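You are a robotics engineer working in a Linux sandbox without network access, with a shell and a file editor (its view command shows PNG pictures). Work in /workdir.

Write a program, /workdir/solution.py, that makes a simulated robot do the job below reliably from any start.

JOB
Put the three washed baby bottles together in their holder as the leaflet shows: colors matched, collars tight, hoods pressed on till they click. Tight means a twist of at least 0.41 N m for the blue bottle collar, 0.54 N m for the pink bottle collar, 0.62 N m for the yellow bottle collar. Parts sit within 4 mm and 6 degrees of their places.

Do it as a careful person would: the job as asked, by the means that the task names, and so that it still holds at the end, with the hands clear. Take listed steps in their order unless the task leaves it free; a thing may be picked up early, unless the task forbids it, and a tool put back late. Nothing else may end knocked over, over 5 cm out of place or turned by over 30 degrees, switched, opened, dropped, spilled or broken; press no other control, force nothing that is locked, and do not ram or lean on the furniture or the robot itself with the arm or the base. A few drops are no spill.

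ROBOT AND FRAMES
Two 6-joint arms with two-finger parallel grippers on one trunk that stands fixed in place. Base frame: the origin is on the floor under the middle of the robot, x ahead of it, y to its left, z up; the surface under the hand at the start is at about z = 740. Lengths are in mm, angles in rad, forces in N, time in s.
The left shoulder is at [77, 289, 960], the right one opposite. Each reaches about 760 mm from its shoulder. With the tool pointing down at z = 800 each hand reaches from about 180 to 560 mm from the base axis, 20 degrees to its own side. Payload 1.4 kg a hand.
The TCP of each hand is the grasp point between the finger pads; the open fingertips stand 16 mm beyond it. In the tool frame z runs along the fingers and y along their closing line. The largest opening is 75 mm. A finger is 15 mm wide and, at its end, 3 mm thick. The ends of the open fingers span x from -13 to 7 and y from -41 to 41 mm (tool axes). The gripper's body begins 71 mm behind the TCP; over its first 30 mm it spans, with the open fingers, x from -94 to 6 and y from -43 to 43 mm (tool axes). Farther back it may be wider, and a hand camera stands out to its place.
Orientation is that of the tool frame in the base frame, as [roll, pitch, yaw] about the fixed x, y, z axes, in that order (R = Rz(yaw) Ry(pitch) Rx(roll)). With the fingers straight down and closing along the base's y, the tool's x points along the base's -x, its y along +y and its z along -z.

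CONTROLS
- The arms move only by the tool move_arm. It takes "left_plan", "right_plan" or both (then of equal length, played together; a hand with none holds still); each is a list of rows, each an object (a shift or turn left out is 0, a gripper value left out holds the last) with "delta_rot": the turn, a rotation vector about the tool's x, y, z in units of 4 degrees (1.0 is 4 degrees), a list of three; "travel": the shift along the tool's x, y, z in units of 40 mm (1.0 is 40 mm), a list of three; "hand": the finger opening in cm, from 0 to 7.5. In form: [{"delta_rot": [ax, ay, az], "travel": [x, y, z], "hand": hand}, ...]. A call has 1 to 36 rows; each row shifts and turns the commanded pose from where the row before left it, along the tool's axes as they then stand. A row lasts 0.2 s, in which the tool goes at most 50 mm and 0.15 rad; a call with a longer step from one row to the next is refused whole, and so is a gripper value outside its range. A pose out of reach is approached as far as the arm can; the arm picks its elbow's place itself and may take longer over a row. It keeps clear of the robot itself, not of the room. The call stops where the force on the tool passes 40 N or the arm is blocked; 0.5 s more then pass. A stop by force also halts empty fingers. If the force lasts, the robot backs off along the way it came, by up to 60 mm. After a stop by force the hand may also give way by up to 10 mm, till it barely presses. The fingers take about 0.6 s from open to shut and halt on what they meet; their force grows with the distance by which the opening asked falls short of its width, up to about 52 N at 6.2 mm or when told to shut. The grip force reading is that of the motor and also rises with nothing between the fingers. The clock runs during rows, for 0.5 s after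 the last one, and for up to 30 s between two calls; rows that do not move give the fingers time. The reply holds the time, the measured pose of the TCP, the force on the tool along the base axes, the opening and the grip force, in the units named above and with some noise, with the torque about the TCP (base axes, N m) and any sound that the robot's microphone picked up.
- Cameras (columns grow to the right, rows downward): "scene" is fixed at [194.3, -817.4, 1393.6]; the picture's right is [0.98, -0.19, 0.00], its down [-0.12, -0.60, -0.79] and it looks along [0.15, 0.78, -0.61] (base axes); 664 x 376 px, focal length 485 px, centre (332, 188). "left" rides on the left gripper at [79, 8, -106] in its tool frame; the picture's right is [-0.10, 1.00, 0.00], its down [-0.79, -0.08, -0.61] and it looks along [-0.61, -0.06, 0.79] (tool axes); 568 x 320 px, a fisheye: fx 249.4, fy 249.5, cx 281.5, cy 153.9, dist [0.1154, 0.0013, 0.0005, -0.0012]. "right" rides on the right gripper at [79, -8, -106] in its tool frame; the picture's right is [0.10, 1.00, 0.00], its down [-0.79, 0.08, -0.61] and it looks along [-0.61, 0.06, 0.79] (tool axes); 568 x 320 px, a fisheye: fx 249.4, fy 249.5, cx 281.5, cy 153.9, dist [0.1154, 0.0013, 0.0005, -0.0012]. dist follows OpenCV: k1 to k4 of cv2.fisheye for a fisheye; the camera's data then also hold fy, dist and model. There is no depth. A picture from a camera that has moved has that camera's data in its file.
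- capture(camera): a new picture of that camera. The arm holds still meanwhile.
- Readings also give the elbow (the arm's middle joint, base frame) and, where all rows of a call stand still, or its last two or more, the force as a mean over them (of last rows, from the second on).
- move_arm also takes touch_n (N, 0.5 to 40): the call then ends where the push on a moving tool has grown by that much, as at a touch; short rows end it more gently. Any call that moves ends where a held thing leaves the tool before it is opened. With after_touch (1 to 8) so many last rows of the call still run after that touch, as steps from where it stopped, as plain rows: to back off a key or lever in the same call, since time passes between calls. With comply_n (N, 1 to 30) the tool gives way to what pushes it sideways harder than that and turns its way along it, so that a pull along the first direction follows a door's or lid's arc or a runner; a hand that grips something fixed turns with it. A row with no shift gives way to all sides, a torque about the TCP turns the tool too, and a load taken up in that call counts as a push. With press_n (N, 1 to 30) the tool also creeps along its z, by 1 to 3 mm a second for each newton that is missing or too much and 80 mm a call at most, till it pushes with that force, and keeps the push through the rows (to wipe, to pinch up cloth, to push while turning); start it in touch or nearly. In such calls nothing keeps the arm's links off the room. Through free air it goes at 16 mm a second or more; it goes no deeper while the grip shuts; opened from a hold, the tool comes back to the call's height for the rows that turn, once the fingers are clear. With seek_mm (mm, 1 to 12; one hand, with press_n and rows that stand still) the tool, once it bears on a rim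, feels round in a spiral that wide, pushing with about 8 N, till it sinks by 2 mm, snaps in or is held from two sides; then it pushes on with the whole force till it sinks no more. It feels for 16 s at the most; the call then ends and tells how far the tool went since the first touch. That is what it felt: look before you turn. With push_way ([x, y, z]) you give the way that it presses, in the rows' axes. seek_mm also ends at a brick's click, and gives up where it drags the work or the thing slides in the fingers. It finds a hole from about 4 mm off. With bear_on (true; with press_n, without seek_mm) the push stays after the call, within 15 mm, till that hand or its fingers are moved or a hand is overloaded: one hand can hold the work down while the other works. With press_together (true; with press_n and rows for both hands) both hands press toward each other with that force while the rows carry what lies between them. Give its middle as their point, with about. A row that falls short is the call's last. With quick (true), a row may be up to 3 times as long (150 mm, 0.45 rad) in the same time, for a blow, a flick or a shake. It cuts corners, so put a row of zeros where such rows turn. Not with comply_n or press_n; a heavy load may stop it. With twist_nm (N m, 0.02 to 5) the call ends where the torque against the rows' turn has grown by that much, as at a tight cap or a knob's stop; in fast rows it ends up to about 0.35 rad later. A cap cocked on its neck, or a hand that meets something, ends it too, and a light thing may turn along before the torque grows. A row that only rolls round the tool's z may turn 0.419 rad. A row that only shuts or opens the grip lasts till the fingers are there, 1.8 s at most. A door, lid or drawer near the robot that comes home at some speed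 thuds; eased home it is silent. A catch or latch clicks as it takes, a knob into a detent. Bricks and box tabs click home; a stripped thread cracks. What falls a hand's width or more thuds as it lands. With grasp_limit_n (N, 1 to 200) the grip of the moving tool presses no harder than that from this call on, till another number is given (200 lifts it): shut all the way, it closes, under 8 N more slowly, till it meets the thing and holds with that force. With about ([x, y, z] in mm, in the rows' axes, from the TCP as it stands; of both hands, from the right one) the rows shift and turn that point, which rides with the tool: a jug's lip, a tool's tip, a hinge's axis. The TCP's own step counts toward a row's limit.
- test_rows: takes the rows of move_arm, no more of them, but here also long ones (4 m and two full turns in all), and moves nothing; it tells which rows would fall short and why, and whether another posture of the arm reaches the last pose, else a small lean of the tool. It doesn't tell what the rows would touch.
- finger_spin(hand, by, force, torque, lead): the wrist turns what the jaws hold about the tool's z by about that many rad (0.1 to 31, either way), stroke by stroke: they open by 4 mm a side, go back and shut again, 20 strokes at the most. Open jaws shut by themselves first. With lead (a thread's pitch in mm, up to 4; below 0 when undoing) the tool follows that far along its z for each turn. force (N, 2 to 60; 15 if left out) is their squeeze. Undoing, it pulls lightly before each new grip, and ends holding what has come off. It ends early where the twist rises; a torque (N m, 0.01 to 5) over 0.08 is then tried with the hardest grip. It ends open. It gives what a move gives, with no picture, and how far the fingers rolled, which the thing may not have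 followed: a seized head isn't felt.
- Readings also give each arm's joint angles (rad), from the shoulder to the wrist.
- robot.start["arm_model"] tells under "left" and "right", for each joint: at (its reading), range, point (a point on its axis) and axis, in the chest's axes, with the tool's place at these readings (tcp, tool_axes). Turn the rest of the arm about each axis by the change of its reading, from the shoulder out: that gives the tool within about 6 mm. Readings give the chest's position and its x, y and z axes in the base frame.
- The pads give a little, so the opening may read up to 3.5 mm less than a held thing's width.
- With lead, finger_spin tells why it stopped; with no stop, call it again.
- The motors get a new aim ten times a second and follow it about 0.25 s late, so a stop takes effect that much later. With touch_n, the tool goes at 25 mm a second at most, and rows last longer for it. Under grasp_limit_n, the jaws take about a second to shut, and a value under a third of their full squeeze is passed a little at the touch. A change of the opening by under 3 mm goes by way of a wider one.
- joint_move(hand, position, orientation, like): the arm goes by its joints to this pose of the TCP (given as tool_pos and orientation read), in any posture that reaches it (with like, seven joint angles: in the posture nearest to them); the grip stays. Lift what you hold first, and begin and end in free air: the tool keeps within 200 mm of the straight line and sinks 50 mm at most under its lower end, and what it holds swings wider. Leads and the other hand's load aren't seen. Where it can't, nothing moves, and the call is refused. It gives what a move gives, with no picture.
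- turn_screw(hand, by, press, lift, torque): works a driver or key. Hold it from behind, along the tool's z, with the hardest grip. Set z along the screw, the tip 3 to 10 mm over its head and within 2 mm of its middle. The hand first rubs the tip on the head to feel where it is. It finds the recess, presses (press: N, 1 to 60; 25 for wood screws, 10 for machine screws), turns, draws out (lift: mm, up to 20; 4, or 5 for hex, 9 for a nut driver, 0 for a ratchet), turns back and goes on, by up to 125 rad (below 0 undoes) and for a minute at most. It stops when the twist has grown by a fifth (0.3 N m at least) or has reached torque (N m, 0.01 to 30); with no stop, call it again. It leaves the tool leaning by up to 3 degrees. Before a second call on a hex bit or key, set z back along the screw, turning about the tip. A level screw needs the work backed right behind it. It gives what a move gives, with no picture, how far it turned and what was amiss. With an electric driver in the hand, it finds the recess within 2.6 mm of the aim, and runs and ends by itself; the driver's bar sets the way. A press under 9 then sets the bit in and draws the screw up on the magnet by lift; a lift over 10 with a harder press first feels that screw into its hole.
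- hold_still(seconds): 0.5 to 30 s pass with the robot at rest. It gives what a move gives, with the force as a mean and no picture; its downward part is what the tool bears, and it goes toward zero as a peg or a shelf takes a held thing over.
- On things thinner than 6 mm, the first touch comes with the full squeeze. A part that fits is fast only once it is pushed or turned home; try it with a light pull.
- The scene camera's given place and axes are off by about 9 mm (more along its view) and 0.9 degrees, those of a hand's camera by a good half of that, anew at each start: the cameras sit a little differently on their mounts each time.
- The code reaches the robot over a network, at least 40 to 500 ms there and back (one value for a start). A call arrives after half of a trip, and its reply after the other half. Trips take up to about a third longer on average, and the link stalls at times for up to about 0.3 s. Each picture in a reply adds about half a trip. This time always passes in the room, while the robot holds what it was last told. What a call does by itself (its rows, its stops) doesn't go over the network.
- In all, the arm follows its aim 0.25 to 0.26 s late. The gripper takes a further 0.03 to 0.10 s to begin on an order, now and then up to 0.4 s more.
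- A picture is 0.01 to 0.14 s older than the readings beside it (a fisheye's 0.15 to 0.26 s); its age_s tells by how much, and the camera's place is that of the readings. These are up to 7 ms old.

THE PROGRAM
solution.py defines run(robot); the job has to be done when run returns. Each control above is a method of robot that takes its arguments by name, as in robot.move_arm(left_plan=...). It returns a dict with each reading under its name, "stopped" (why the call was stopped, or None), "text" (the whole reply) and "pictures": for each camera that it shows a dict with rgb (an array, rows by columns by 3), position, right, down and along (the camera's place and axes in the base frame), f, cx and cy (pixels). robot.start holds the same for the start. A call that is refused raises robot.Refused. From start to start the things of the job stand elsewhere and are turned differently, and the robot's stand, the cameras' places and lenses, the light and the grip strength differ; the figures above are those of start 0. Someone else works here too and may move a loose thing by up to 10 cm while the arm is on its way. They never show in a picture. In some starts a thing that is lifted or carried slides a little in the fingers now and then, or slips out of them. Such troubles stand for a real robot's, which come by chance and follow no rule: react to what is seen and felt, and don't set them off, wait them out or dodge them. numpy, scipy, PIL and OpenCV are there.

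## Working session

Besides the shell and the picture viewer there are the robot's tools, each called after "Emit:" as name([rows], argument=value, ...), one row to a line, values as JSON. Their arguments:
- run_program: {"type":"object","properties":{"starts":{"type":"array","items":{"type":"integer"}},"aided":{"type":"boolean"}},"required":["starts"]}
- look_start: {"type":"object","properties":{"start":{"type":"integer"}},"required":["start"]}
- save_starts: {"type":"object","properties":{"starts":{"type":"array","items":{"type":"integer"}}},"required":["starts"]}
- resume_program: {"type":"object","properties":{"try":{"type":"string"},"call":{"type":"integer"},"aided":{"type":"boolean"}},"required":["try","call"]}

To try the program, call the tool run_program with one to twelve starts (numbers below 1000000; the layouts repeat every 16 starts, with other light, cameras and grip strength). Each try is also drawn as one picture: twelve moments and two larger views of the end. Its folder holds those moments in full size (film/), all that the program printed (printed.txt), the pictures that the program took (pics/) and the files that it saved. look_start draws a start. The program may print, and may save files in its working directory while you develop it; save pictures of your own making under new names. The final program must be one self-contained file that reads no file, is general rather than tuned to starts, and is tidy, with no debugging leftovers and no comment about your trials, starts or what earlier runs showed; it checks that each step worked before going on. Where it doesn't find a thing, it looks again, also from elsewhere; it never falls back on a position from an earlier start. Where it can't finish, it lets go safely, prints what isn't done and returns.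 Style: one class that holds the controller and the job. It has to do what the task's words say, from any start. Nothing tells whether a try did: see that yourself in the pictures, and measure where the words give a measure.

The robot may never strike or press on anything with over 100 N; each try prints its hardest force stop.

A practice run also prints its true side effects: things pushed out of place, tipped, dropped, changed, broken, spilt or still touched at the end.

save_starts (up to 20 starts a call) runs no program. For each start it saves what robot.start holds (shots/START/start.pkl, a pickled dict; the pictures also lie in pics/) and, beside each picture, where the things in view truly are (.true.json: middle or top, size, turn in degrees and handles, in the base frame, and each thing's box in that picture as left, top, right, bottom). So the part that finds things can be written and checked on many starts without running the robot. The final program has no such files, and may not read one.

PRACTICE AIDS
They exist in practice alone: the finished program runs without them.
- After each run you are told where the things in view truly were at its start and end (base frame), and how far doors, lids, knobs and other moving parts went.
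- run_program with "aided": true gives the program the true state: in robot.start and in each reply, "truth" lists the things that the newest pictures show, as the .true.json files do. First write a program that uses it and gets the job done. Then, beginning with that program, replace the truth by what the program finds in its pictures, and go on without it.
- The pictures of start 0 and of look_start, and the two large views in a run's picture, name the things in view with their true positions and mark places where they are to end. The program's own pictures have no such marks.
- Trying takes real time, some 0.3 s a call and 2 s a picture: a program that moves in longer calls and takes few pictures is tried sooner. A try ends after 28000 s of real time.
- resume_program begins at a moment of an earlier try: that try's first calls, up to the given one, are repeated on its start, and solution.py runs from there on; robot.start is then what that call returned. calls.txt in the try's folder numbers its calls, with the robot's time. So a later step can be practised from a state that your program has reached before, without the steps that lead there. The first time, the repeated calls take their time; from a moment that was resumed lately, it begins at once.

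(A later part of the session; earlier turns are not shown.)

```bash
cd /workdir; cat src/d_pictures.py src/e_parts.py
```

```text
    # ---------------------------------------------------------------- pictures

    @staticmethod
    def read_camera(picture):
        u, _, vt = np.linalg.svd(np.transpose([picture["right"], picture["down"], picture["along"]]))
        return frame(u @ vt, picture["position"])

    def look(self, arm):
        """A new picture from the hand's camera, with the postures of both arms."""
        picture = self.robot.capture(camera=arm.name)["pictures"][arm.name]
        arm.jitter = next(self.jitters)
        self.forget(arm.jitter, JITTER)
        postures = {hand: self.posture(each) for hand, each in self.arms.items()}
        postures[arm.name] = self.posture(arm, self.joints(arm, self.read_camera(picture) @ inv(arm.mount)))
        image = np.ascontiguousarray(picture["rgb"], np.float32) / 255
        return SimpleNamespace(
            postures=postures, posture=postures[arm.name], image=image, grain=self.grain(image),
            openings={hand: float(self.read(each, "gripper_width")) for hand, each in self.arms.items()},
            focal=np.array([picture["f"], picture["fy"]]), centre=np.array([picture["cx"], picture["cy"]]),
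            bend=np.r_[picture["dist"][::-1], 1])

    @staticmethod
    def grain(image):
        """The edges' direction at each pixel, as cosine and sine of twice its angle; 0 where there is none."""
        tone = cv2.GaussianBlur(np.sqrt(image), (0, 0), 0.7) @ OPPONENTS
        dx, dy = (cv2.Sobel(tone, -1, *order, scale=1 / 8) for order in ((1, 0), (0, 1)))
        xx, yy, xy = (cv2.GaussianBlur(each.sum(2), (0, 0), 0.7) for each in (dx * dx, dy * dy, dx * dy))
        return np.dstack([xx - yy, 2 * xy]) / (xx + yy + np.float32(0.012 ** 2))[..., None]

    def camera(self, view):
        return self.true_camera(view.posture)[0]

    @staticmethod
    def project(view, camera, points):
        local = (points - camera[:3, 3]) @ camera[:3, :3]
        radius = np.hypot(local[..., 0], local[..., 1]) + 1e-9
        angle = np.minimum(np.arctan2(radius, local[..., 2]), 1.6)
        return view.centre + view.focal * local[..., :2] * (angle * np.polyval(view.bend, angle ** 2) / radius)[..., None]

    @staticmethod
    def rays(view, pixels):
        """Directions of pixels in the camera's frame."""
        flat = (pixels - view.centre) / view.focal
        angles = np.linspace(0, 1.5, 400)
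        angle = np.interp(norm(flat, axis=-1), angles * np.polyval(view.bend, angles ** 2), angles)[..., None]
        return np.concatenate([unit(flat) * np.sin(angle), np.cos(angle)], -1)

    @staticmethod
    def sample(image, pixels):
        pixels = np.asarray(pixels, np.float32)
        return cv2.remap(image, pixels[..., 0], pixels[..., 1], cv2.INTER_LINEAR, borderMode=cv2.BORDER_REPLICATE)

    @staticmethod
    def inside(view, pixels, border=4):
        return np.all((pixels > border) & (pixels < np.array(view.image.shape[1::-1]) - 1 - border), -1)

    def behind_hands(self, view, eye, points, margin=1.5):
        """Which points the fingers or the body of a hand hide from eye."""
        hidden = np.zeros(len(points), bool)
        for hand, posture in view.postures.items():
            to_tool = inv(self.true_tool(posture)[0])
            start, ends = apply(to_tool, eye), apply(to_tool, points)
            finger = FINGER_PLANES + np.outer(FINGER_PLANES[:, 1], [0, 0, 0, view.openings[hand] / 2])
            for planes in (finger, finger * [1, -1, 1, 1], BODY_PLANES):
                room = planes[:, 3] + margin * (planes[:, 1] ** 2 != 1) - planes[:, :3] @ start
                rate = (ends - start) @ planes[:, :3].T
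                crossing = room / np.where(rate == 0, 1e-9, rate)
                enter = np.where(rate < 0, crossing, 0).max(1, initial=0)
                hidden |= enter < np.where(rate >= 0, crossing, 1).min(1, initial=1)
        return hidden

    # ---------------------------------------------------------------- calibration

    @staticmethod
    def survey_pose(arm, x, y, z, heading, tilt, lean):
        return hand_pose([x, -arm.side * y, z], -arm.side * heading, tilt) @ frame(rot(arm.side * lean * EX), 0)

    def survey(self):
        """Pictures of the work place from all sides, each hand on its own half."""
        views = []
        for station in SURVEY:
            self.move_hands({hand: [self.survey_pose(arm, *station)] for hand, arm in self.arms.items()})
            views += [self.look(arm) for arm in self.arms.values()]
        return views

    def features(self, view):
        grey = np.uint8(255 * cv2.cvtColor(view.image, cv2.COLOR_RGB2GRAY))
        keys, marks = cv2.SIFT_create(1200, 3, 0.015, enable_precise_upscale=True).detectAndCompute(grey, None)
        rays, camera = self.rays(view, np.array([key.pt for key in keys])), self.camera(view)
        free = ~self.behind_hands(view, camera[:3, 3], apply(camera, 500 * rays), margin=8)
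        return rays[free], np.sqrt(marks / marks.sum(1, keepdims=True))[free]

    def calibrate(self, views):
        """Finds the arms' errors for which the rays to features seen in two pictures meet."""
        features, pairs = [self.features(view) for view in views], []
        for i, j in combinations(range(len(views)), 2):
            unlike = 1 - features[i][1] @ features[j][1].T
            best = unlike.argmin(1)
            first, second = np.partition(unlike, 1, 1)[:, :2].T
            good = (first < 0.55 * second) & (unlike.argmin(0)[best] == np.arange(len(best)))
            if good.sum() >= 12:
                pairs.append((i, j, features[i][0][good], features[j][0][best[good]]))
        prior_mean, prior = self.mean.copy(), inv(self.cov)
        for scale in np.r_[np.geomspace(0.06, 0.002, 14), [0.002] * 6]:
            cameras, slopes = zip(*(self.true_camera(view.posture) for view in views))
            weight, pull = np.zeros((6 * len(views),) * 2), np.zeros(6 * len(views))
            for i, j, u, v in pairs:
                u, v = u @ cameras[i][:3, :3].T, v @ cameras[j][:3, :3].T
                span = cameras[j][:3, 3] - cameras[i][:3, 3]
                normal, by_u, by_v = np.cross(u, v), np.cross(v, span), np.cross(span, u)
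                size = np.sqrt((by_u ** 2 + by_v ** 2).sum(1))[:, None]
                miss = normal @ span / size[:, 0]
                by_span = normal / size - np.outer(miss, span) / (span @ span)
                slope = np.hstack([-by_span, np.cross(u, by_u) / size, by_span, np.cross(v, by_v) / size])
                trust = slope.T / (scale * (1 + (miss / scale) ** 2)) ** 2 / (1 + len(miss) / 150)
                index = np.r_[6 * i:6 * i + 6, 6 * j:6 * j + 6]
                weight[np.ix_(index, index)] += trust @ slope
                pull[index] -= trust @ miss
            slopes = np.vstack(slopes)
            self.cov = inv(prior + slopes.T @ weight @ slopes)
            self.mean = self.mean + self.cov @ (slopes.T @ pull + prior @ (prior_mean - self.mean))

    # ---------------------------------------------------------------- parts

    @staticmethod
    def make_shape(kind):
        table = np.array(PROFILES[kind], float)
        corners = table[:, :2]
        sides = np.roll(corners, -1, 0) - corners
        normals = unit(sides[:, ::-1] * [1, -1])
        solid = np.zeros((480, 160), np.uint8)
        cv2.fillPoly(solid, [np.int32((corners + [0, 1]) * 64)], 1, shift=4)
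        return SimpleNamespace(
            corners=corners, sides=sides, normals=normals, lined=table[:, 2] > 0, solid=solid.astype(bool),
            convex=(np.roll(normals, 1, 0) * sides).sum(1) < 0, radius=corners[:, 0].max(), height=corners[:, 1].max())

    def add_part(self, kind, colour, pose, spread, parent=None):
        """A part whose pose is given in its parent's frame: another part, an arm's tool, or the table's."""
        part = Thing(kind=kind, colour=colour, shape=self.shapes.get(kind), parent=parent, local=pose,
                     unknowns=self.add_unknowns(np.zeros(6), spread), place=None, seated=False, misses=0,
                     turned=0.0, tight=False, slot=0.0)
        (self.parts if part.shape else self.stands).append(part)
        return part

    def locate(self, thing, view=None):
        """The pose of a part or a tool, and how its shift and turn depend on the unknowns."""
        if thing is None:
            return np.eye(4), np.zeros((6, len(self.mean)))
        if hasattr(thing, "mount"):
            return self.true_tool(view.postures[thing.name] if view else self.posture(thing))
        base, slope = self.locate(thing.parent, view)
        pose = base @ displaced(thing.local, self.mean[thing.unknowns])
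        slope = carry(pose[:3, 3] - base[:3, 3]) @ slope
        slope[:, thing.unknowns] += both(base[:3, :3])
        return pose, slope

    def pose(self, thing, view=None):
        return self.locate(thing, view)[0]

    def attach(self, part, parent):
        """Lets the part ride with another parent from where it is now."""
        (pose, slope), (base, base_slope) = self.locate(part), self.locate(parent)
        slope = both(base[:3, :3].T) @ (slope - carry(pose[:3, 3] - base[:3, 3]) @ base_slope)
        shared = slope @ self.cov
        shared[:, part.unknowns] = shared @ slope.T
        self.cov[part.unknowns], self.cov[:, part.unknowns] = shared, shared.T
        self.mean[part.unknowns] = 0
        part.parent, part.local = parent, inv(base) @ pose

    def loosen(self, part, spread):
        """Allows for a shift and turn of the part, along its parent's axes, that nothing has measured."""
        self.cov[part.unknowns, part.unknowns] += np.square(spread)

    def put(self, part, parent, pose, spread):
        """Forgets what was known of the part's pose."""
        part.parent, part.local = parent, pose
        self.forget(part.unknowns, spread)

    def local(self, part):
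        return displaced(part.local, self.mean[part.unknowns])

    def pin(self, part, foot, axis, spread):
        """Learns that the part has this foot and axis in its parent's frame."""
        slope, now = np.zeros((6, len(self.mean))), self.local(part)
        slope[:, part.unknowns] = np.eye(6)
        self.learn(slope, np.r_[foot - now[:3, 3], leaning(now[:3, 2], axis)], np.diag(np.square(spread)))

    def chain_of(self, part):
        """The part and the things on the table that carry it."""
        return [part] + (self.chain_of(part.parent) if hasattr(part.parent, "kind") else [])

    def disturb(self, part, size):
        """Allows for the part, and what carries it, having been pushed by about size."""
        for each in self.chain_of(part):
            if each.parent is None:
                self.loosen(each, size * np.array([1, 1, 0, 0, 0, 0 if each.shape else 0.008]))
            elif hasattr(each.parent, "mount"):
                self.loosen(each, size * np.array([1, 0, 1, 0, 0.02, 0]))
            elif each.kind != "cup":
                self.loosen(each, min(size, 1) * np.array([0.4, 0.4, 0.2, 0.004, 0.004, 0]))

    # ---------------------------------------------------------------- outlines

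    @staticmethod
    def behind_solid(shape, eye, points):
        """Which points a round solid hides from eye, all in the solid's frame."""
        ways = unit(eye - points)
        nearest = ((EZ * shape.height / 2 - points) * ways).sum(1)
        size = np.hypot(shape.radius, shape.height / 2)
        along = np.maximum(nearest - size, 0)[:, None] + np.r_[0.7:8:0.7, 8:2 * size:2]
        probes = points[:, None] + ways[:, None] * along[..., None]
        rows = np.clip(probes[..., 2] * 4 + 4.5, 0, 479).astype(int)
        return shape.solid[rows, np.minimum(np.hypot(probes[..., 0], probes[..., 1]) * 4 + 0.5, 159).astype(int)].any(1)

    def outline(self, shape, eye, spacing):
        """Points of the edges that a round solid shows to eye, and their directions, in its own frame."""
        (radii, heights), (outward, upward) = shape.corners.T, shape.normals.T
        distance, rise = np.hypot(eye[0], eye[1]), upward * (eye[2] - heights) - outward * radii
        counts = (2 * np.pi * radii / spacing).astype(int)
        corner = np.repeat(np.arange(len(counts)), counts)
        around = np.concatenate([(np.arange(count) + 0.5) * 2 * np.pi / max(count, 1) for count in counts])
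        ahead, before = (outward[k] * distance * np.cos(around) + rise[k] > 0 for k in (corner, corner - 1))
        shown = (ahead ^ before) & shape.convex[corner] | ahead & before & shape.lined[corner]
        corner, around = corner[shown], around[shown]
        rows = [np.c_[shape.corners[corner], around, np.zeros((len(corner), 2)),
                      unit(shape.normals[corner] + shape.normals[corner - 1])]]
        for k in np.nonzero(outward * distance > abs(rise))[0]:
            cosine = -rise[k] / (outward[k] * distance)
            count = int(norm(shape.sides[k]) / spacing * np.sqrt(1 - cosine ** 2) + 0.7)
            rows += [np.r_[shape.corners[k] + shape.sides[k] * (i + 0.5) / count, way * np.arccos(cosine),
                           unit(shape.sides[k]), shape.normals[k]][None] for i in range(count) for way in (1, -1)]
        rows = np.vstack(rows)
        around = rows[:, 2] + np.arctan2(eye[1], eye[0])
        spokes = np.c_[np.cos(around), np.sin(around), 0 * around]
        points, ways, normals = (spokes * rows[:, [k]] + EZ * rows[:, [k + 1]] for k in (0, 3, 5))
        ways += np.cross(EZ, spokes) * (norm(ways, axis=1, keepdims=True) == 0)
        seen = ~self.behind_solid(shape, eye, points + 0.35 * normals)
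        return points[seen], ways[seen]

    def in_sight(self, view, camera, points, ignore=()):
        """Which points lie in the picture with no hand and no other part before them."""
        eye = camera[:3, 3]
        seen = self.inside(view, self.project(view, camera, points)) & ~self.behind_hands(view, eye, points)
        middle = points.mean(0)
        size = norm(points - middle, axis=1).max()
        for part in self.parts:
            if seen.any() and part not in ignore:
                pose = self.pose(part, view)
                centre = apply(pose, EZ * part.shape.height / 2) - eye
                nearest = np.clip(centre @ (middle - eye) / norm(middle - eye) ** 2, 0, 1) * (middle - eye)
                if norm(centre - nearest) < size + np.hypot(part.shape.radius, part.shape.height / 2):
                    to_part = inv(pose)
                    seen &= ~self.behind_solid(part.shape, apply(to_part, eye), apply(to_part, points))
        return seen

    def expected_edges(self, view, shape, pose, ignore):
        """The outline in the picture: pixels, their normals, and how they move with the part's shift and turn."""
        camera = self.camera(view)
        eye = apply(inv(pose), camera[:3, 3])
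        pixel = norm(eye - EZ * shape.height / 2) / view.focal[0]
        if not self.inside(view, self.project(view, camera, apply(pose, EZ * shape.height / 2)), -shape.height / pixel):
            return None
        points, ways = self.outline(shape, eye, max(2.0, 2.5 * pixel))
        points, ways = apply(pose, points), ways @ pose[:3, :3].T
        seen = self.in_sight(view, camera, points, ignore)
        if seen.sum() < 10:
            return None
        points, pixels = points[seen], self.project(view, camera, points[seen])
        by_shift = np.stack([self.project(view, camera, points + 0.1 * axis) - pixels for axis in np.eye(3)], -1) * 10
        normals = unit(np.einsum("nij,nj->ni", by_shift, ways[seen]))[:, ::-1] * [1, -1]
        across = np.einsum("ni,nij->nj", normals, by_shift)
        return SimpleNamespace(view=view, pixels=pixels, normals=normals, by_shift=by_shift, pixel=pixel,
                               slope=np.c_[across, np.cross(points - pose[:3, 3], across)], share=seen.mean())

    def find_edges(self, edges, reach):
        """Notes how far off, along each normal, the picture has an edge, and how clear it is."""
        steps = np.arange(-reach - 2, reach + 2.1, 0.5)
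        lines = edges.pixels[:, None] + edges.normals[:, None] * steps[:, None]
        sideways = (edges.normals[:, ::-1] * [1, -1])[:, None]
        colours = sum(self.sample(edges.view.image, lines + k * sideways) for k in (-1, 0, 1)) / 3
        change = norm(gaussian_filter1d(colours, 1.2, axis=1, order=1) @ OPPONENTS, axis=2)
        change /= np.sqrt(colours.mean((1, 2)) + 0.02)[:, None]
        peaks = np.zeros_like(change)
        peaks[:, 4:-4] = change[:, 4:-4] * (change[:, 4:-4] >= np.maximum(change[:, 3:-5], change[:, 5:-3]))
        best = np.clip((np.sqrt(peaks) * np.exp(-0.5 * (steps / reach) ** 2)).argmax(1), 1, len(steps) - 2)
        low, top, high = (change[np.arange(len(best)), best + k] for k in (-1, 0, 1))
        edges.offsets = steps[best] + 0.25 * (low - high) / np.minimum(low - 2 * top + high, -1e-6)
        edges.clarity = np.minimum(peaks[np.arange(len(best)), best] / 0.02, 1)

    def agreement(self, edges, shifts):
        """For each shift of the part, how many outline points lie on an edge of their direction."""
        x, y = edges.normals.T
        pixels = edges.pixels + (shifts @ edges.by_shift.reshape(-1, 3).T).reshape(len(shifts), -1, 2)
        return self.sample(edges.view.grain, pixels).reshape(len(shifts), -1) @ np.c_[x * x - y * y, 2 * x * y].ravel()

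    def fit(self, views, shape, pose, cov, ignore=()):
        """The shift and turn, likely under cov, that lays a part's outline on the pictures' edges."""
        def expect(twist):
            found = (self.expected_edges(view, shape, displaced(pose, twist), ignore) for view in views)
            return [edges for edges in found if edges]

        outlines = expect(np.zeros(6))
        if not outlines:
            return None
        variances, axes = np.linalg.eigh(cov[:3, :3])
        step = max(1.3 * np.median([edges.pixel for edges in outlines]), np.prod(np.sqrt(variances)) ** (1 / 3) / 3)
        counts = np.minimum(2.5 * np.sqrt(variances) // step, 12)
        grid = np.array(list(product(*(np.arange(-count, count + 1) for count in counts)))) * step
        score = sum(self.agreement(edges, grid @ axes.T) for edges in outlines)
        score = score / sum(len(edges.pixels) for edges in outlines) - 0.008 * (grid ** 2 / variances).sum(1)
        twist = cov[:, :3] @ inv(cov[:3, :3]) @ axes @ grid[score.argmax()]
        for reach in (4, 3, 2):
            outlines = expect(twist)
            if not outlines:
                return None
            for edges in outlines:
                self.find_edges(edges, reach)
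                edges.offsets += edges.slope @ twist
            for _ in range(5):
                for edges in outlines:
                    edges.miss = edges.offsets - edges.slope @ twist
                    edges.trust = edges.clarity / (1 + (edges.miss * 4 / reach) ** 2) / (0.6 + len(edges.miss) / 100)
                twist = np.linalg.solve(inv(cov) + sum(e.slope.T * e.trust @ e.slope for e in outlines),
                                        sum(e.slope.T @ (e.trust * e.offsets) for e in outlines))
        for edges in outlines:
            edges.match = self.agreement(edges, np.zeros((1, 3)))[0] / len(edges.pixels)
        match = np.average([edges.match for edges in outlines], weights=[len(edges.pixels) for edges in outlines])
        return SimpleNamespace(twist=twist, pose=displaced(pose, twist), outlines=outlines, match=match)

    def relative(self, view, part):
        """The part's pose, and how it depends on the unknowns as seen from the view's camera."""
        (pose, slope), (camera, camera_slope) = self.locate(part, view), self.true_camera(view.posture)
        return pose, slope - carry(pose[:3, 3] - camera[:3, 3]) @ camera_slope, pose[:3, 3] - camera[:3, 3]

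    def sight(self, view, part):
        """Looks for the part near its expected place and learns from it.

        Gives how well its outline matched, 1 being usual, or None if it is out of sight."""
        pose, slope, ray = self.relative(view, part)
        cov, usual = slope @ self.cov @ slope.T, USUAL_MATCH[part.kind]
        found = self.fit([view], part.shape, pose, cov + np.diag(np.square([1, 1, 1, 0.006, 0.006, 0.006])), [part])
        if not found or len(found.outlines[0].pixels) < 25 or found.outlines[0].share < 0.15:
            return None
        if found.match < 0.7 * usual:
            slack = [5, 5, 5, 0.08, 0.08, 0.08] if self.carrier(part) else [5, 5, 1.5, 0.01, 0.01, 0.01]
            other = self.fit([view], part.shape, pose, cov + np.diag(np.square(slack)), [part])
            if other and other.match > max(0.75 * usual, found.match + 0.25 * usual):
                found = other
        if found.match > 0.55 * usual:
            edges = found.outlines[0]
            root = np.linalg.cholesky(edges.slope.T * edges.trust @ edges.slope + 1e-6 * np.eye(6)).T
            blur = np.diag(np.square([0.1 + 0.15 * edges.pixel] * 3 + [0.01] * 3))
            blur[:3, :3] += np.outer(ray, ray) * (0.005 + 0.2 * edges.pixel / part.shape.radius) ** 2
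            centred = root @ carry(-pose[:3, 2] * part.shape.height / 2)
            surprise = np.linalg.solve(root.T, edges.slope.T @ (edges.trust * edges.offsets))
            noise = np.eye(6) + centred @ blur @ centred.T
            if surprise @ inv(root @ cov @ root.T + noise) @ surprise > 20:
                self.disturb(part, max(1, norm(found.twist[:3])))
            self.learn(root @ slope, surprise, noise)
        return found.match / usual

    def carrier(self, part):
        """The arm that carries the part, or None."""
        return self.chain_of(part)[-1].parent
```

```bash
cd /workdir; cat src/f_search.py src/g_plan.py
```

```text
    # ---------------------------------------------------------------- finding things

    def unmasked(self, view):
        """A picture that is 1 where no hand is in the way."""
        if not hasattr(view, "mask"):
            height, width = view.image.shape[:2]
            pixels = np.stack(np.meshgrid(np.arange(2, width, 4), np.arange(2, height, 4)), -1)
            camera = self.camera(view)
            points = apply(camera, 300 * self.rays(view, pixels.reshape(-1, 2)))
            free = ~self.behind_hands(view, camera[:3, 3], points, margin=4).reshape(pixels.shape[:2])
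            view.mask = cv2.resize(np.float32(free), (width, height))
            view.mask[[0, -1]] = view.mask[:, [0, -1]] = 0
        return view.mask

    def balance(self, views):
        """Notes each camera's colour cast, taking the brightest things that it saw for white."""
        for arm in self.arms.values():
            pixels = np.vstack([view.image[::3, ::3].reshape(-1, 3) for view in views if view.posture.arm is arm])
            pixels = pixels[pixels.max(1) < 0.97]
            bright = pixels[pixels.min(1) > np.percentile(pixels.min(1), 92)]
            arm.white = np.median(bright / bright.mean(1, keepdims=True), 0)

    @staticmethod
    def likeness(view, kind, colour):
        """From 0 to 1, how much each pixel has the part's colour; glare shifts and pales a colour."""
        hue, saturation, value = cv2.split(cv2.cvtColor(view.image / view.posture.arm.white, cv2.COLOR_RGB2HSV))
        glare = 1 + np.clip(20 * view.image.max(2) - 18.5, 0, 1.5)
        off = ((hue - HUES[colour][0] + 180) % 360 - 180) / HUES[colour][1] / glare
        least, usual = SATURATION[kind]
        return (np.exp(-np.square(off * off)) * np.clip((saturation * glare - least) / (usual - least), 0, 1)
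                * np.clip(value / 0.08 - 0.75, 0, 1))

    @staticmethod
    def floor_grid(area, step):
        x, y = np.meshgrid(*(np.arange(low, high, step) for low, high in area.T), indexing="ij")
        return np.dstack([x, y, np.full_like(x, TABLE)])

    @staticmethod
    def peaks(score, count, apart):
        """Indices of the highest local peaks of a map."""
        tops = np.argwhere(score >= cv2.dilate(np.float32(score), np.ones((apart, apart), np.uint8)) - 1e-7)
        return [tuple(top) for top in tops[np.argsort(-score[tuple(tops.T)])[:count]]]

    def colour_votes(self, views, kind, colour, feet):
        """For a grid of places of an upright part, the share of the pictures that show its colours there."""
        votes, voters = np.zeros((2, len(SPOTS[kind]), *feet.shape[:2]))
        for view in views:
            camera = self.camera(view)
            toward = camera[:3, 3] - feet
            level, nearness = unit(toward * [1, 1, 0]), np.minimum(1, (350 / norm(toward, axis=2)) ** 2)
            like = self.likeness(view, kind, colour)
            for k, (radius, height, coloured) in enumerate(SPOTS[kind]):
                pixels = self.project(view, camera, feet + radius * level + height * EZ)
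                weight = self.sample(self.unmasked(view), pixels) * nearness
                votes[k] += weight * abs(1 - coloured - self.sample(like, pixels))
                voters[k] += weight
        shares = votes / (voters + 0.3)
        coloured = np.array(SPOTS[kind])[:, 2] > 0
        return np.float32(shares[coloured].mean(0) * np.minimum(1, 2 * shares[~coloured].min(0, initial=1)))

    def best_views(self, views, point, count=5):
        def merit(view):
            camera = self.camera(view)
            pixels = self.project(view, camera, point + 15 * np.vstack([np.eye(3), -np.eye(3)]))
            return self.sample(self.unmasked(view), pixels[None]).mean() ** 2 / norm(point - camera[:3, 3])
        return sorted(views, key=merit, reverse=True)[:count]

    def crowded(self, kind, pose):
        """Whether a known part already fills this place."""
        shape = self.shapes[kind]
        middle = apply(pose, EZ * shape.height / 2)
        return any(norm((apply(self.pose(part), EZ * part.shape.height / 2) - middle)[:2])
                   < 0.7 * (shape.radius + part.shape.radius)
                   for part in self.parts if not self.carrier(part))

    def search(self, views, kind, colour, area):
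        """Fits of upright parts of this kind and colour in the pictures, each with a merit of up to about 1."""
        feet = self.floor_grid(area, 4.0) + STAND.get(kind, 0) * EZ
        votes = self.colour_votes(views, kind, colour, feet)
        score = cv2.GaussianBlur(votes, (0, 0), 1.5) - cv2.GaussianBlur(votes, (0, 0), 8)
        found, tried = [], 0
        for top in self.peaks(score, 20, 13):
            pose = frame(np.eye(3), feet[top])
            if score[top] < 0.08 or tried > 2 + 2 * self.wanted[kind, colour] or self.crowded(kind, pose):
                continue
            tried += 1
            spread = [6, 6, 1.5 if self.parts else 5, 0.003, 0.003, 0.003]
            fit = self.fit(self.best_views(views, apply(pose, EZ * SPOTS[kind][0][1])), self.shapes[kind], pose,
                           np.diag(np.square(spread)))
            if fit:
                fit.kind, fit.colour = kind, colour
                fit.votes = self.colour_votes(views, kind, colour, fit.pose[None, None, :3, 3])[0, 0]
                fit.merit = fit.match / USUAL_MATCH[kind] * min(1, fit.votes / 0.45) ** 0.5
                found.append(fit)
        return found

    def rim_votes(self, views, feet):
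        """For a grid of places 2 mm apart, how clearly the pictures show a cup's rim round each."""
        rims = feet + (self.shapes["cup"].height - 1) * EZ
        grain, voters = np.zeros((*rims.shape[:2], 2)), np.full(rims.shape[:2], 0.5)
        for view in views:
            camera = self.camera(view)
            pixels = self.project(view, camera, rims)
            weight = self.sample(self.unmasked(view), pixels) * np.minimum(
                1, (300 / norm(rims - camera[:3, 3], axis=2)) ** 3)
            grain += weight[..., None] * self.grain(self.sample(view.image, pixels))
            voters += weight
        across, down = np.meshgrid(*[np.arange(-36, 37, 2.0)] * 2)
        ring = (abs(np.hypot(across, down) - 29) < 3) * (across + 1j * down) ** 2 / (across ** 2 + down ** 2 + 1e-9)
        return sum(cv2.filter2D(np.float32(grain[..., k] / voters), -1, part / abs(ring).sum())
                   for k, part in enumerate((ring.real, ring.imag)))

    def search_holder(self, views, area):
        """The pose of the holder, found as three cups or their bottles in a row, its x to the left; or None."""
        feet, rest = self.floor_grid(area, 2.0), HEIGHTS["bottle"][2]
        rims, maps, marks = self.rim_votes(views, feet), [], []
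        for colour, way in zip(COLOURS, (1, 0, -1)):
            filled = self.cups and self.on(self.cups[colour], "bottle")
            maps.append(cv2.GaussianBlur(self.colour_votes(views, "bottle", colour, feet + rest * EZ), (0, 0), 3) / 2
                        if filled else rims)
            marks.append(("bottle" if filled else "cup", np.array([way * CUP_PITCH, 0, rest if filled else 0])))
        headings = np.arange(0, np.pi, 0.025)
        rows = np.array([sum(
            cv2.warpAffine(votes, np.c_[np.eye(2), -foot[0] / 2 * np.array([np.sin(heading), np.cos(heading)])],
                           votes.shape[::-1]) for votes, (_, foot) in zip(maps, marks)) for heading in headings])
        top = self.peaks(rows.max(0), 1, 3)[0]
        pose = frame(rot(headings[rows[:, top[0], top[1]].argmax()] * EZ), feet[top])
        fits = [self.fit(self.best_views(views, apply(pose, foot + 30 * EZ)), self.shapes[kind],
                         pose @ frame(np.eye(3), foot), np.diag(np.square([4, 4, 1, 0.003, 0.003, 0.003])),
                         self.riders(self.holder) if self.holder else ()) for kind, foot in marks]
        return pose if np.median([fit.match if fit else 0 for fit in fits]) > 0.4 else None

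    def adopt(self, fit):
        """Takes a part that a search has found into the filter."""
        pose = frame(np.eye(3), [*fit.pose[:2, 3], TABLE + STAND.get(fit.kind, 0)])
        spread = [3, 3, 0.3, 0.002, 0.002, 0.002]
        stack = next((each for each in self.lost if (each[0].kind, each[0].colour) == (fit.kind, fit.colour)), None)
        if stack:
            self.lost.remove(stack)
            self.parts += stack
            self.put(stack[0], None, pose, spread)
        part = stack[0] if stack else self.add_part(fit.kind, fit.colour, pose, spread)
        self.wanted -= Counter([(fit.kind, fit.colour)])
        for edges in fit.outlines:
            self.sight(edges.view, part)

    def pick_out(self, views, area, least, colours=HUES):
        """Adopts the best fits of the parts still wanted; one far from the other parts counts for less."""
        fits = [fit for kind, colour in self.wanted if colour in colours
                for fit in self.search(views, kind, colour, area)]
        for fit in fits:
            away = min((norm((self.pose(part) - fit.pose)[:2, 3]) for part in self.parts), default=0)
            fit.merit -= np.interp(away, [130, 230], [0, 0.2])
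        for fit in sorted(fits, key=lambda fit: -fit.merit):
            if fit.merit > least and self.wanted[fit.kind, fit.colour] and not self.crowded(fit.kind, fit.pose):
                self.adopt(fit)

    def adopt_holder(self, views, pose):
        spread = [4, 4, 0.3, 0.002, 0.002, 0.04]
        if self.holder:
            self.put(self.holder, None, pose, spread)
        else:
            self.holder = self.add_part("holder", None, pose, spread)
            self.cups = {colour: self.add_part("cup", colour, frame(np.eye(3), way * CUP_PITCH * EX),
                                               [0.05] * 3 + [1e-4] * 3, self.holder)
                         for colour, way in zip(COLOURS, (1, 0, -1))}
        self.holder.seated = True
        for cup in self.cups.values():
            self.confirm(views, self.on(cup, "bottle") or cup)

    def adopt_rack(self):
        """The rack stands under the vents that were found at its height."""
        vents = [part for part in self.parts if part.kind == "vent" and part.parent is None]
        if not vents or self.wanted["vent", "green"]:
            return
        feet = np.array([self.pose(vent)[:2, 3] for vent in vents])
        along = self.pose(self.rack)[:2, 0] if self.rack else np.array([1.0, 0])
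        if len(vents) > 1:
            line = np.linalg.svd(feet - feet.mean(0))[2][0]
            along = line * np.copysign(1, line @ along)
        middle = feet.mean(0) - along * np.mean([vent.slot for vent in vents])
        pose, spread = frame(rot(np.arctan2(along[1], along[0]) * EZ), [*middle, TABLE]), [0.01] * 3 + [1e-4] * 3
        self.rack = self.rack or self.add_part("rack", None, pose, spread)
        self.put(self.rack, None, pose, spread)
        for vent in vents:
            self.attach(vent, self.rack)
            vent.slot = vent.local[0, 3]

    def confirm(self, views, part):
        """Learns from the best pictures of a part; False if they show that it is not there."""
        middle = apply(self.pose(part), EZ * part.shape.height / 2)
        matches = [self.sight(view, part) for view in self.best_views(views, middle)]
        return np.median([match for match in matches if match is not None] or [1]) > 0.55

    def identify(self, views, area=WORK_AREA, least=0.7):
        """Adopts what the pictures show of the things that are wanted, the surest first."""
        self.pick_out(views, area, 0.85, ("blue", "pink", "green"))
        for merit in sorted({0.85, 0.7, least}, reverse=True):
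            self.pick_out(views, area, merit)
        if not (self.holder and self.holder.seated):
            pose = self.search_holder(views, area)
            if pose is not None:
                self.adopt_holder(views, pose)
        self.adopt_rack()

    # ---------------------------------------------------------------- planning

    def riders(self, thing):
        """The thing and all parts that it carries."""
        return [thing] + [rider for part in self.parts if part.parent is thing for rider in self.riders(part)]

    def obstacles(self, ignore=()):
        """Rounded blocks on the table, as rows of x, y, heading, half length, half width, rounding and top."""
        carried = [part for arm in self.arms.values() for part in self.riders(arm)]
        rows = []
        for part in self.parts + self.stands:
            pose = self.pose(part)
            if part in ignore or part in carried:
                continue
            if part.shape:
                half = pose[:3, 2] * part.shape.height / 2
                middle, sideways = pose[:3, 3] + half, norm(pose[:2, 2])
                rows.append([*middle[:2], np.arctan2(half[1], half[0]), norm(half[:2]), 0, part.shape.radius,
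                             middle[2] + abs(half[2]) + part.shape.radius * sideways])
            else:
                length, width, height = BLOCKS[part.kind]
                rows.append([*pose[:2, 3], np.arctan2(pose[1, 0], pose[0, 0]), length, width, 0, TABLE + height])
        return np.array(rows + self.surroundings + [ROBOT_STAND])

    def note_surroundings(self):
        """The free table lies among the parts; the neighbours' work stands on either side of them."""
        feet = np.float32([self.pose(part)[:2, 3] for part in self.parts])
        self.ground = cv2.convexHull(feet)
        self.surroundings = [[500, y, 0, 500, 300, 0, 830] for y in (feet[:, 1].max() + 380, feet[:, 1].min() - 380)]

    def balls(self, arm, opening, load=True):
        """Balls, in the tool's frame, that fill the hand, and what it carries."""
        finger = FINGER_BALLS + [0, opening / 2, 0, 0]
        balls = [finger, finger * [1, -1, 1, 1], BODY_BALLS]
        for part in self.riders(arm)[1:] if load else ():
            rim = [(part.shape.radius * np.cos(angle), part.shape.radius * np.sin(angle), height)
                   for angle in np.arange(8) * np.pi / 4 for height in (0, part.shape.height)]
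            balls.append(np.c_[apply(inv(self.tool(arm)) @ self.pose(part), rim), np.zeros(len(rim))])
        return np.vstack(balls)

    @staticmethod
    def gaps(pose, balls, obstacles):
        """For each ball and obstacle, the room between them sideways and upward."""
        points = apply(pose, balls[:, :3])
        x, y, heading, length, width, rounding, top = obstacles.T
        local = ((points[:, 0] + 1j * points[:, 1])[:, None] - x - 1j * y) * np.exp(-1j * heading)
        aside = np.hypot(np.maximum(abs(local.real) - length, 0), np.maximum(abs(local.imag) - width, 0))
        return aside - rounding - balls[:, 3:], points[:, 2:] - top - balls[:, 3:]

    @staticmethod
    def grasp_pose(kind, foot, heading, tilt):
        lowest, depth = GRASPS[kind][:2]
        pose = hand_pose(foot + EZ * (lowest + (14.5 - depth) * np.cos(tilt) + 4 * np.sin(tilt)), heading, tilt)
        return shifted(pose, -depth * pose[:3, 2])

    @staticmethod
    def bearing(arm, point):
        return np.arctan2(point[1] - arm.points[0, 1], point[0] - arm.points[0, 0])

    def ease(self, arm, pose, balls, obstacles, rise):
        """Up to 1, how well the hand fits at pose and rise above it; below 0 it collides or cannot reach."""
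        leeway = min(self.leeway(arm, pose), self.leeway(arm, raised(pose, rise)))
        if leeway < 0:
            return leeway - 1
        aside, above = self.gaps(pose, balls, obstacles)
        over_table = apply(pose, BODY_BALLS[-1, :3])[2] - BODY_BALLS[-1, 3] - TABLE
        return min(1, leeway / 0.1, np.maximum(aside - 1, 2.5 * above).min() / 18, (over_table + 7) / 18)

    def obstacles_to_come(self, ignore):
        """The obstacles as they will be with the bottles in the holder."""
        bottles = [[*self.pose(cup)[:2, 3], 0, 0, 0, 26, TABLE + 120] for cup in self.cups.values()]
        return np.vstack([self.obstacles(ignore), bottles])

    def approaches(self, kind, foot, rise, obstacles):
        """For each hand and tilt, headings from which a part at foot might be held, and the ease of each."""
        table = {}
        for (hand, arm), tilt in product(self.arms.items(), TILTS):
            balls = self.balls(arm, GRASPS[kind][2], load=False)
            headings = self.bearing(arm, foot) + SWINGS
            table[hand, tilt] = headings, np.array([
                self.ease(arm, self.grasp_pose(kind, foot, heading, tilt), balls, obstacles, rise)
                for heading in headings])
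        return table

    def best_approaches(self, kind, foot, rise, obstacles):
        return {way: (ease[best], headings[best])
                for way, (headings, ease) in self.approaches(kind, foot, rise, obstacles).items()
                for best in [(ease - 0.12 * abs(SWINGS)).argmax()]}

    def handle_of(self, part):
        """A bottle with its collar screwed on is held by the collar."""
        collar = self.on(part, "collar")
        return collar if collar and collar.turned else part

    def handle_height(self, part):
        return 0 if self.handle_of(part) is part else HEIGHTS["collar"][3]

    def ways_from(self, part, obstacles=None):
        handle = self.handle_of(part)
        return self.best_approaches(handle.kind, self.pose(handle)[:3, 3], self.rise_over(handle),
                                    self.obstacles(self.stack_of(part)) if obstacles is None else obstacles)

    def ways_to(self, part, place):
        clear, _, rest, _ = HEIGHTS[part.kind]
        foot = apply(self.pose(place), (rest + self.handle_height(part)) * EZ)
        return self.best_approaches(self.handle_of(part).kind, foot, clear - rest + 15,
                                    self.obstacles(self.stack_of(place)))

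    def rise_over(self, part):
        """How far a hand must rise from gripping the part to be clear of its stack."""
        top = max(self.pose(each)[2, 3] + each.shape.height for each in self.stack_of(part))
        return top - self.pose(part)[2, 3] - GRASPS[part.kind][0] + 16

    def stack_of(self, part):
        """The parts that stand or lie on one axis with this one."""
        while getattr(part.parent, "shape", None):
            part = part.parent
        return self.riders(part)

    @staticmethod
    def route(sources, targets):
        """The best hand and tilt for both ends of a move."""
        def merit(way):
            eases = sources[way][0], targets[way][0]
            return min(eases) + 0.1 * sum(eases) - 0.3 * abs(way[1] - 0.5)
        way = max(sources, key=merit)
        return SimpleNamespace(hand=way[0], tilt=way[1], take=sources[way][1], give=targets[way][1], merit=merit(way),
                               ease=min(sources[way][0], targets[way][0]))

    def within_reach(self, arm, pose):
        inward = unit((arm.points[0] - pose[:3, 3]) * [1, 1, 0])
        tries = (shifted(pose, inward * distance) for distance in range(0, 120, 4))
        return next((each for each in tries if self.leeway(arm, each) > 0.025), pose)

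    def lifted(self, pose, balls, obstacles):
        """The pose raised until the balls are clear of all that stands below and close beside them."""
        aside, above = self.gaps(pose, balls, obstacles)
        return raised(pose, (14 - above[aside < 14]).max(initial=0))

    def way_over(self, arm, goal, opening):
        """Poses that lead the hand and its load up, round the arm's base over all things, and down to goal."""
        start, pivot = self.tool(arm), arm.points[0]
        obstacles, balls = self.obstacles(), self.balls(arm, opening)
        swing = self.bearing(arm, goal[:3, 3]) - self.bearing(arm, start[:3, 3])
        end, span = turned(goal, -swing * EZ, pivot), norm((goal - start)[:2, 3])
        count = int(max(span / 28, (norm(rotvec(end[:3, :3] @ start[:3, :3].T)) + abs(swing)) / 0.1)) + 2
        path = [self.lifted(turned(blend(start, end, share), swing * share * EZ, pivot), balls, obstacles)
                for share in np.linspace(0, 1, count)]
        ends = [self.within_reach(arm, path[0]), self.within_reach(arm, path[-1])]
        if span > 60:
            path = [raised(pose, max(0, CRUISE - (apply(pose, balls[:, :3])[:, 2] - balls[:, 3]).min()))
                    for pose in path]
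        heights = np.array([self.lifted(self.within_reach(arm, pose), balls, obstacles)[2, 3] for pose in path])
        heights = np.minimum(np.maximum.accumulate(heights), np.maximum.accumulate(heights[::-1])[::-1])
        path = [self.within_reach(arm, raised(pose, height - pose[2, 3])) for pose, height in zip(path, heights)]
        return [ends[0], *path, ends[1], goal]
```

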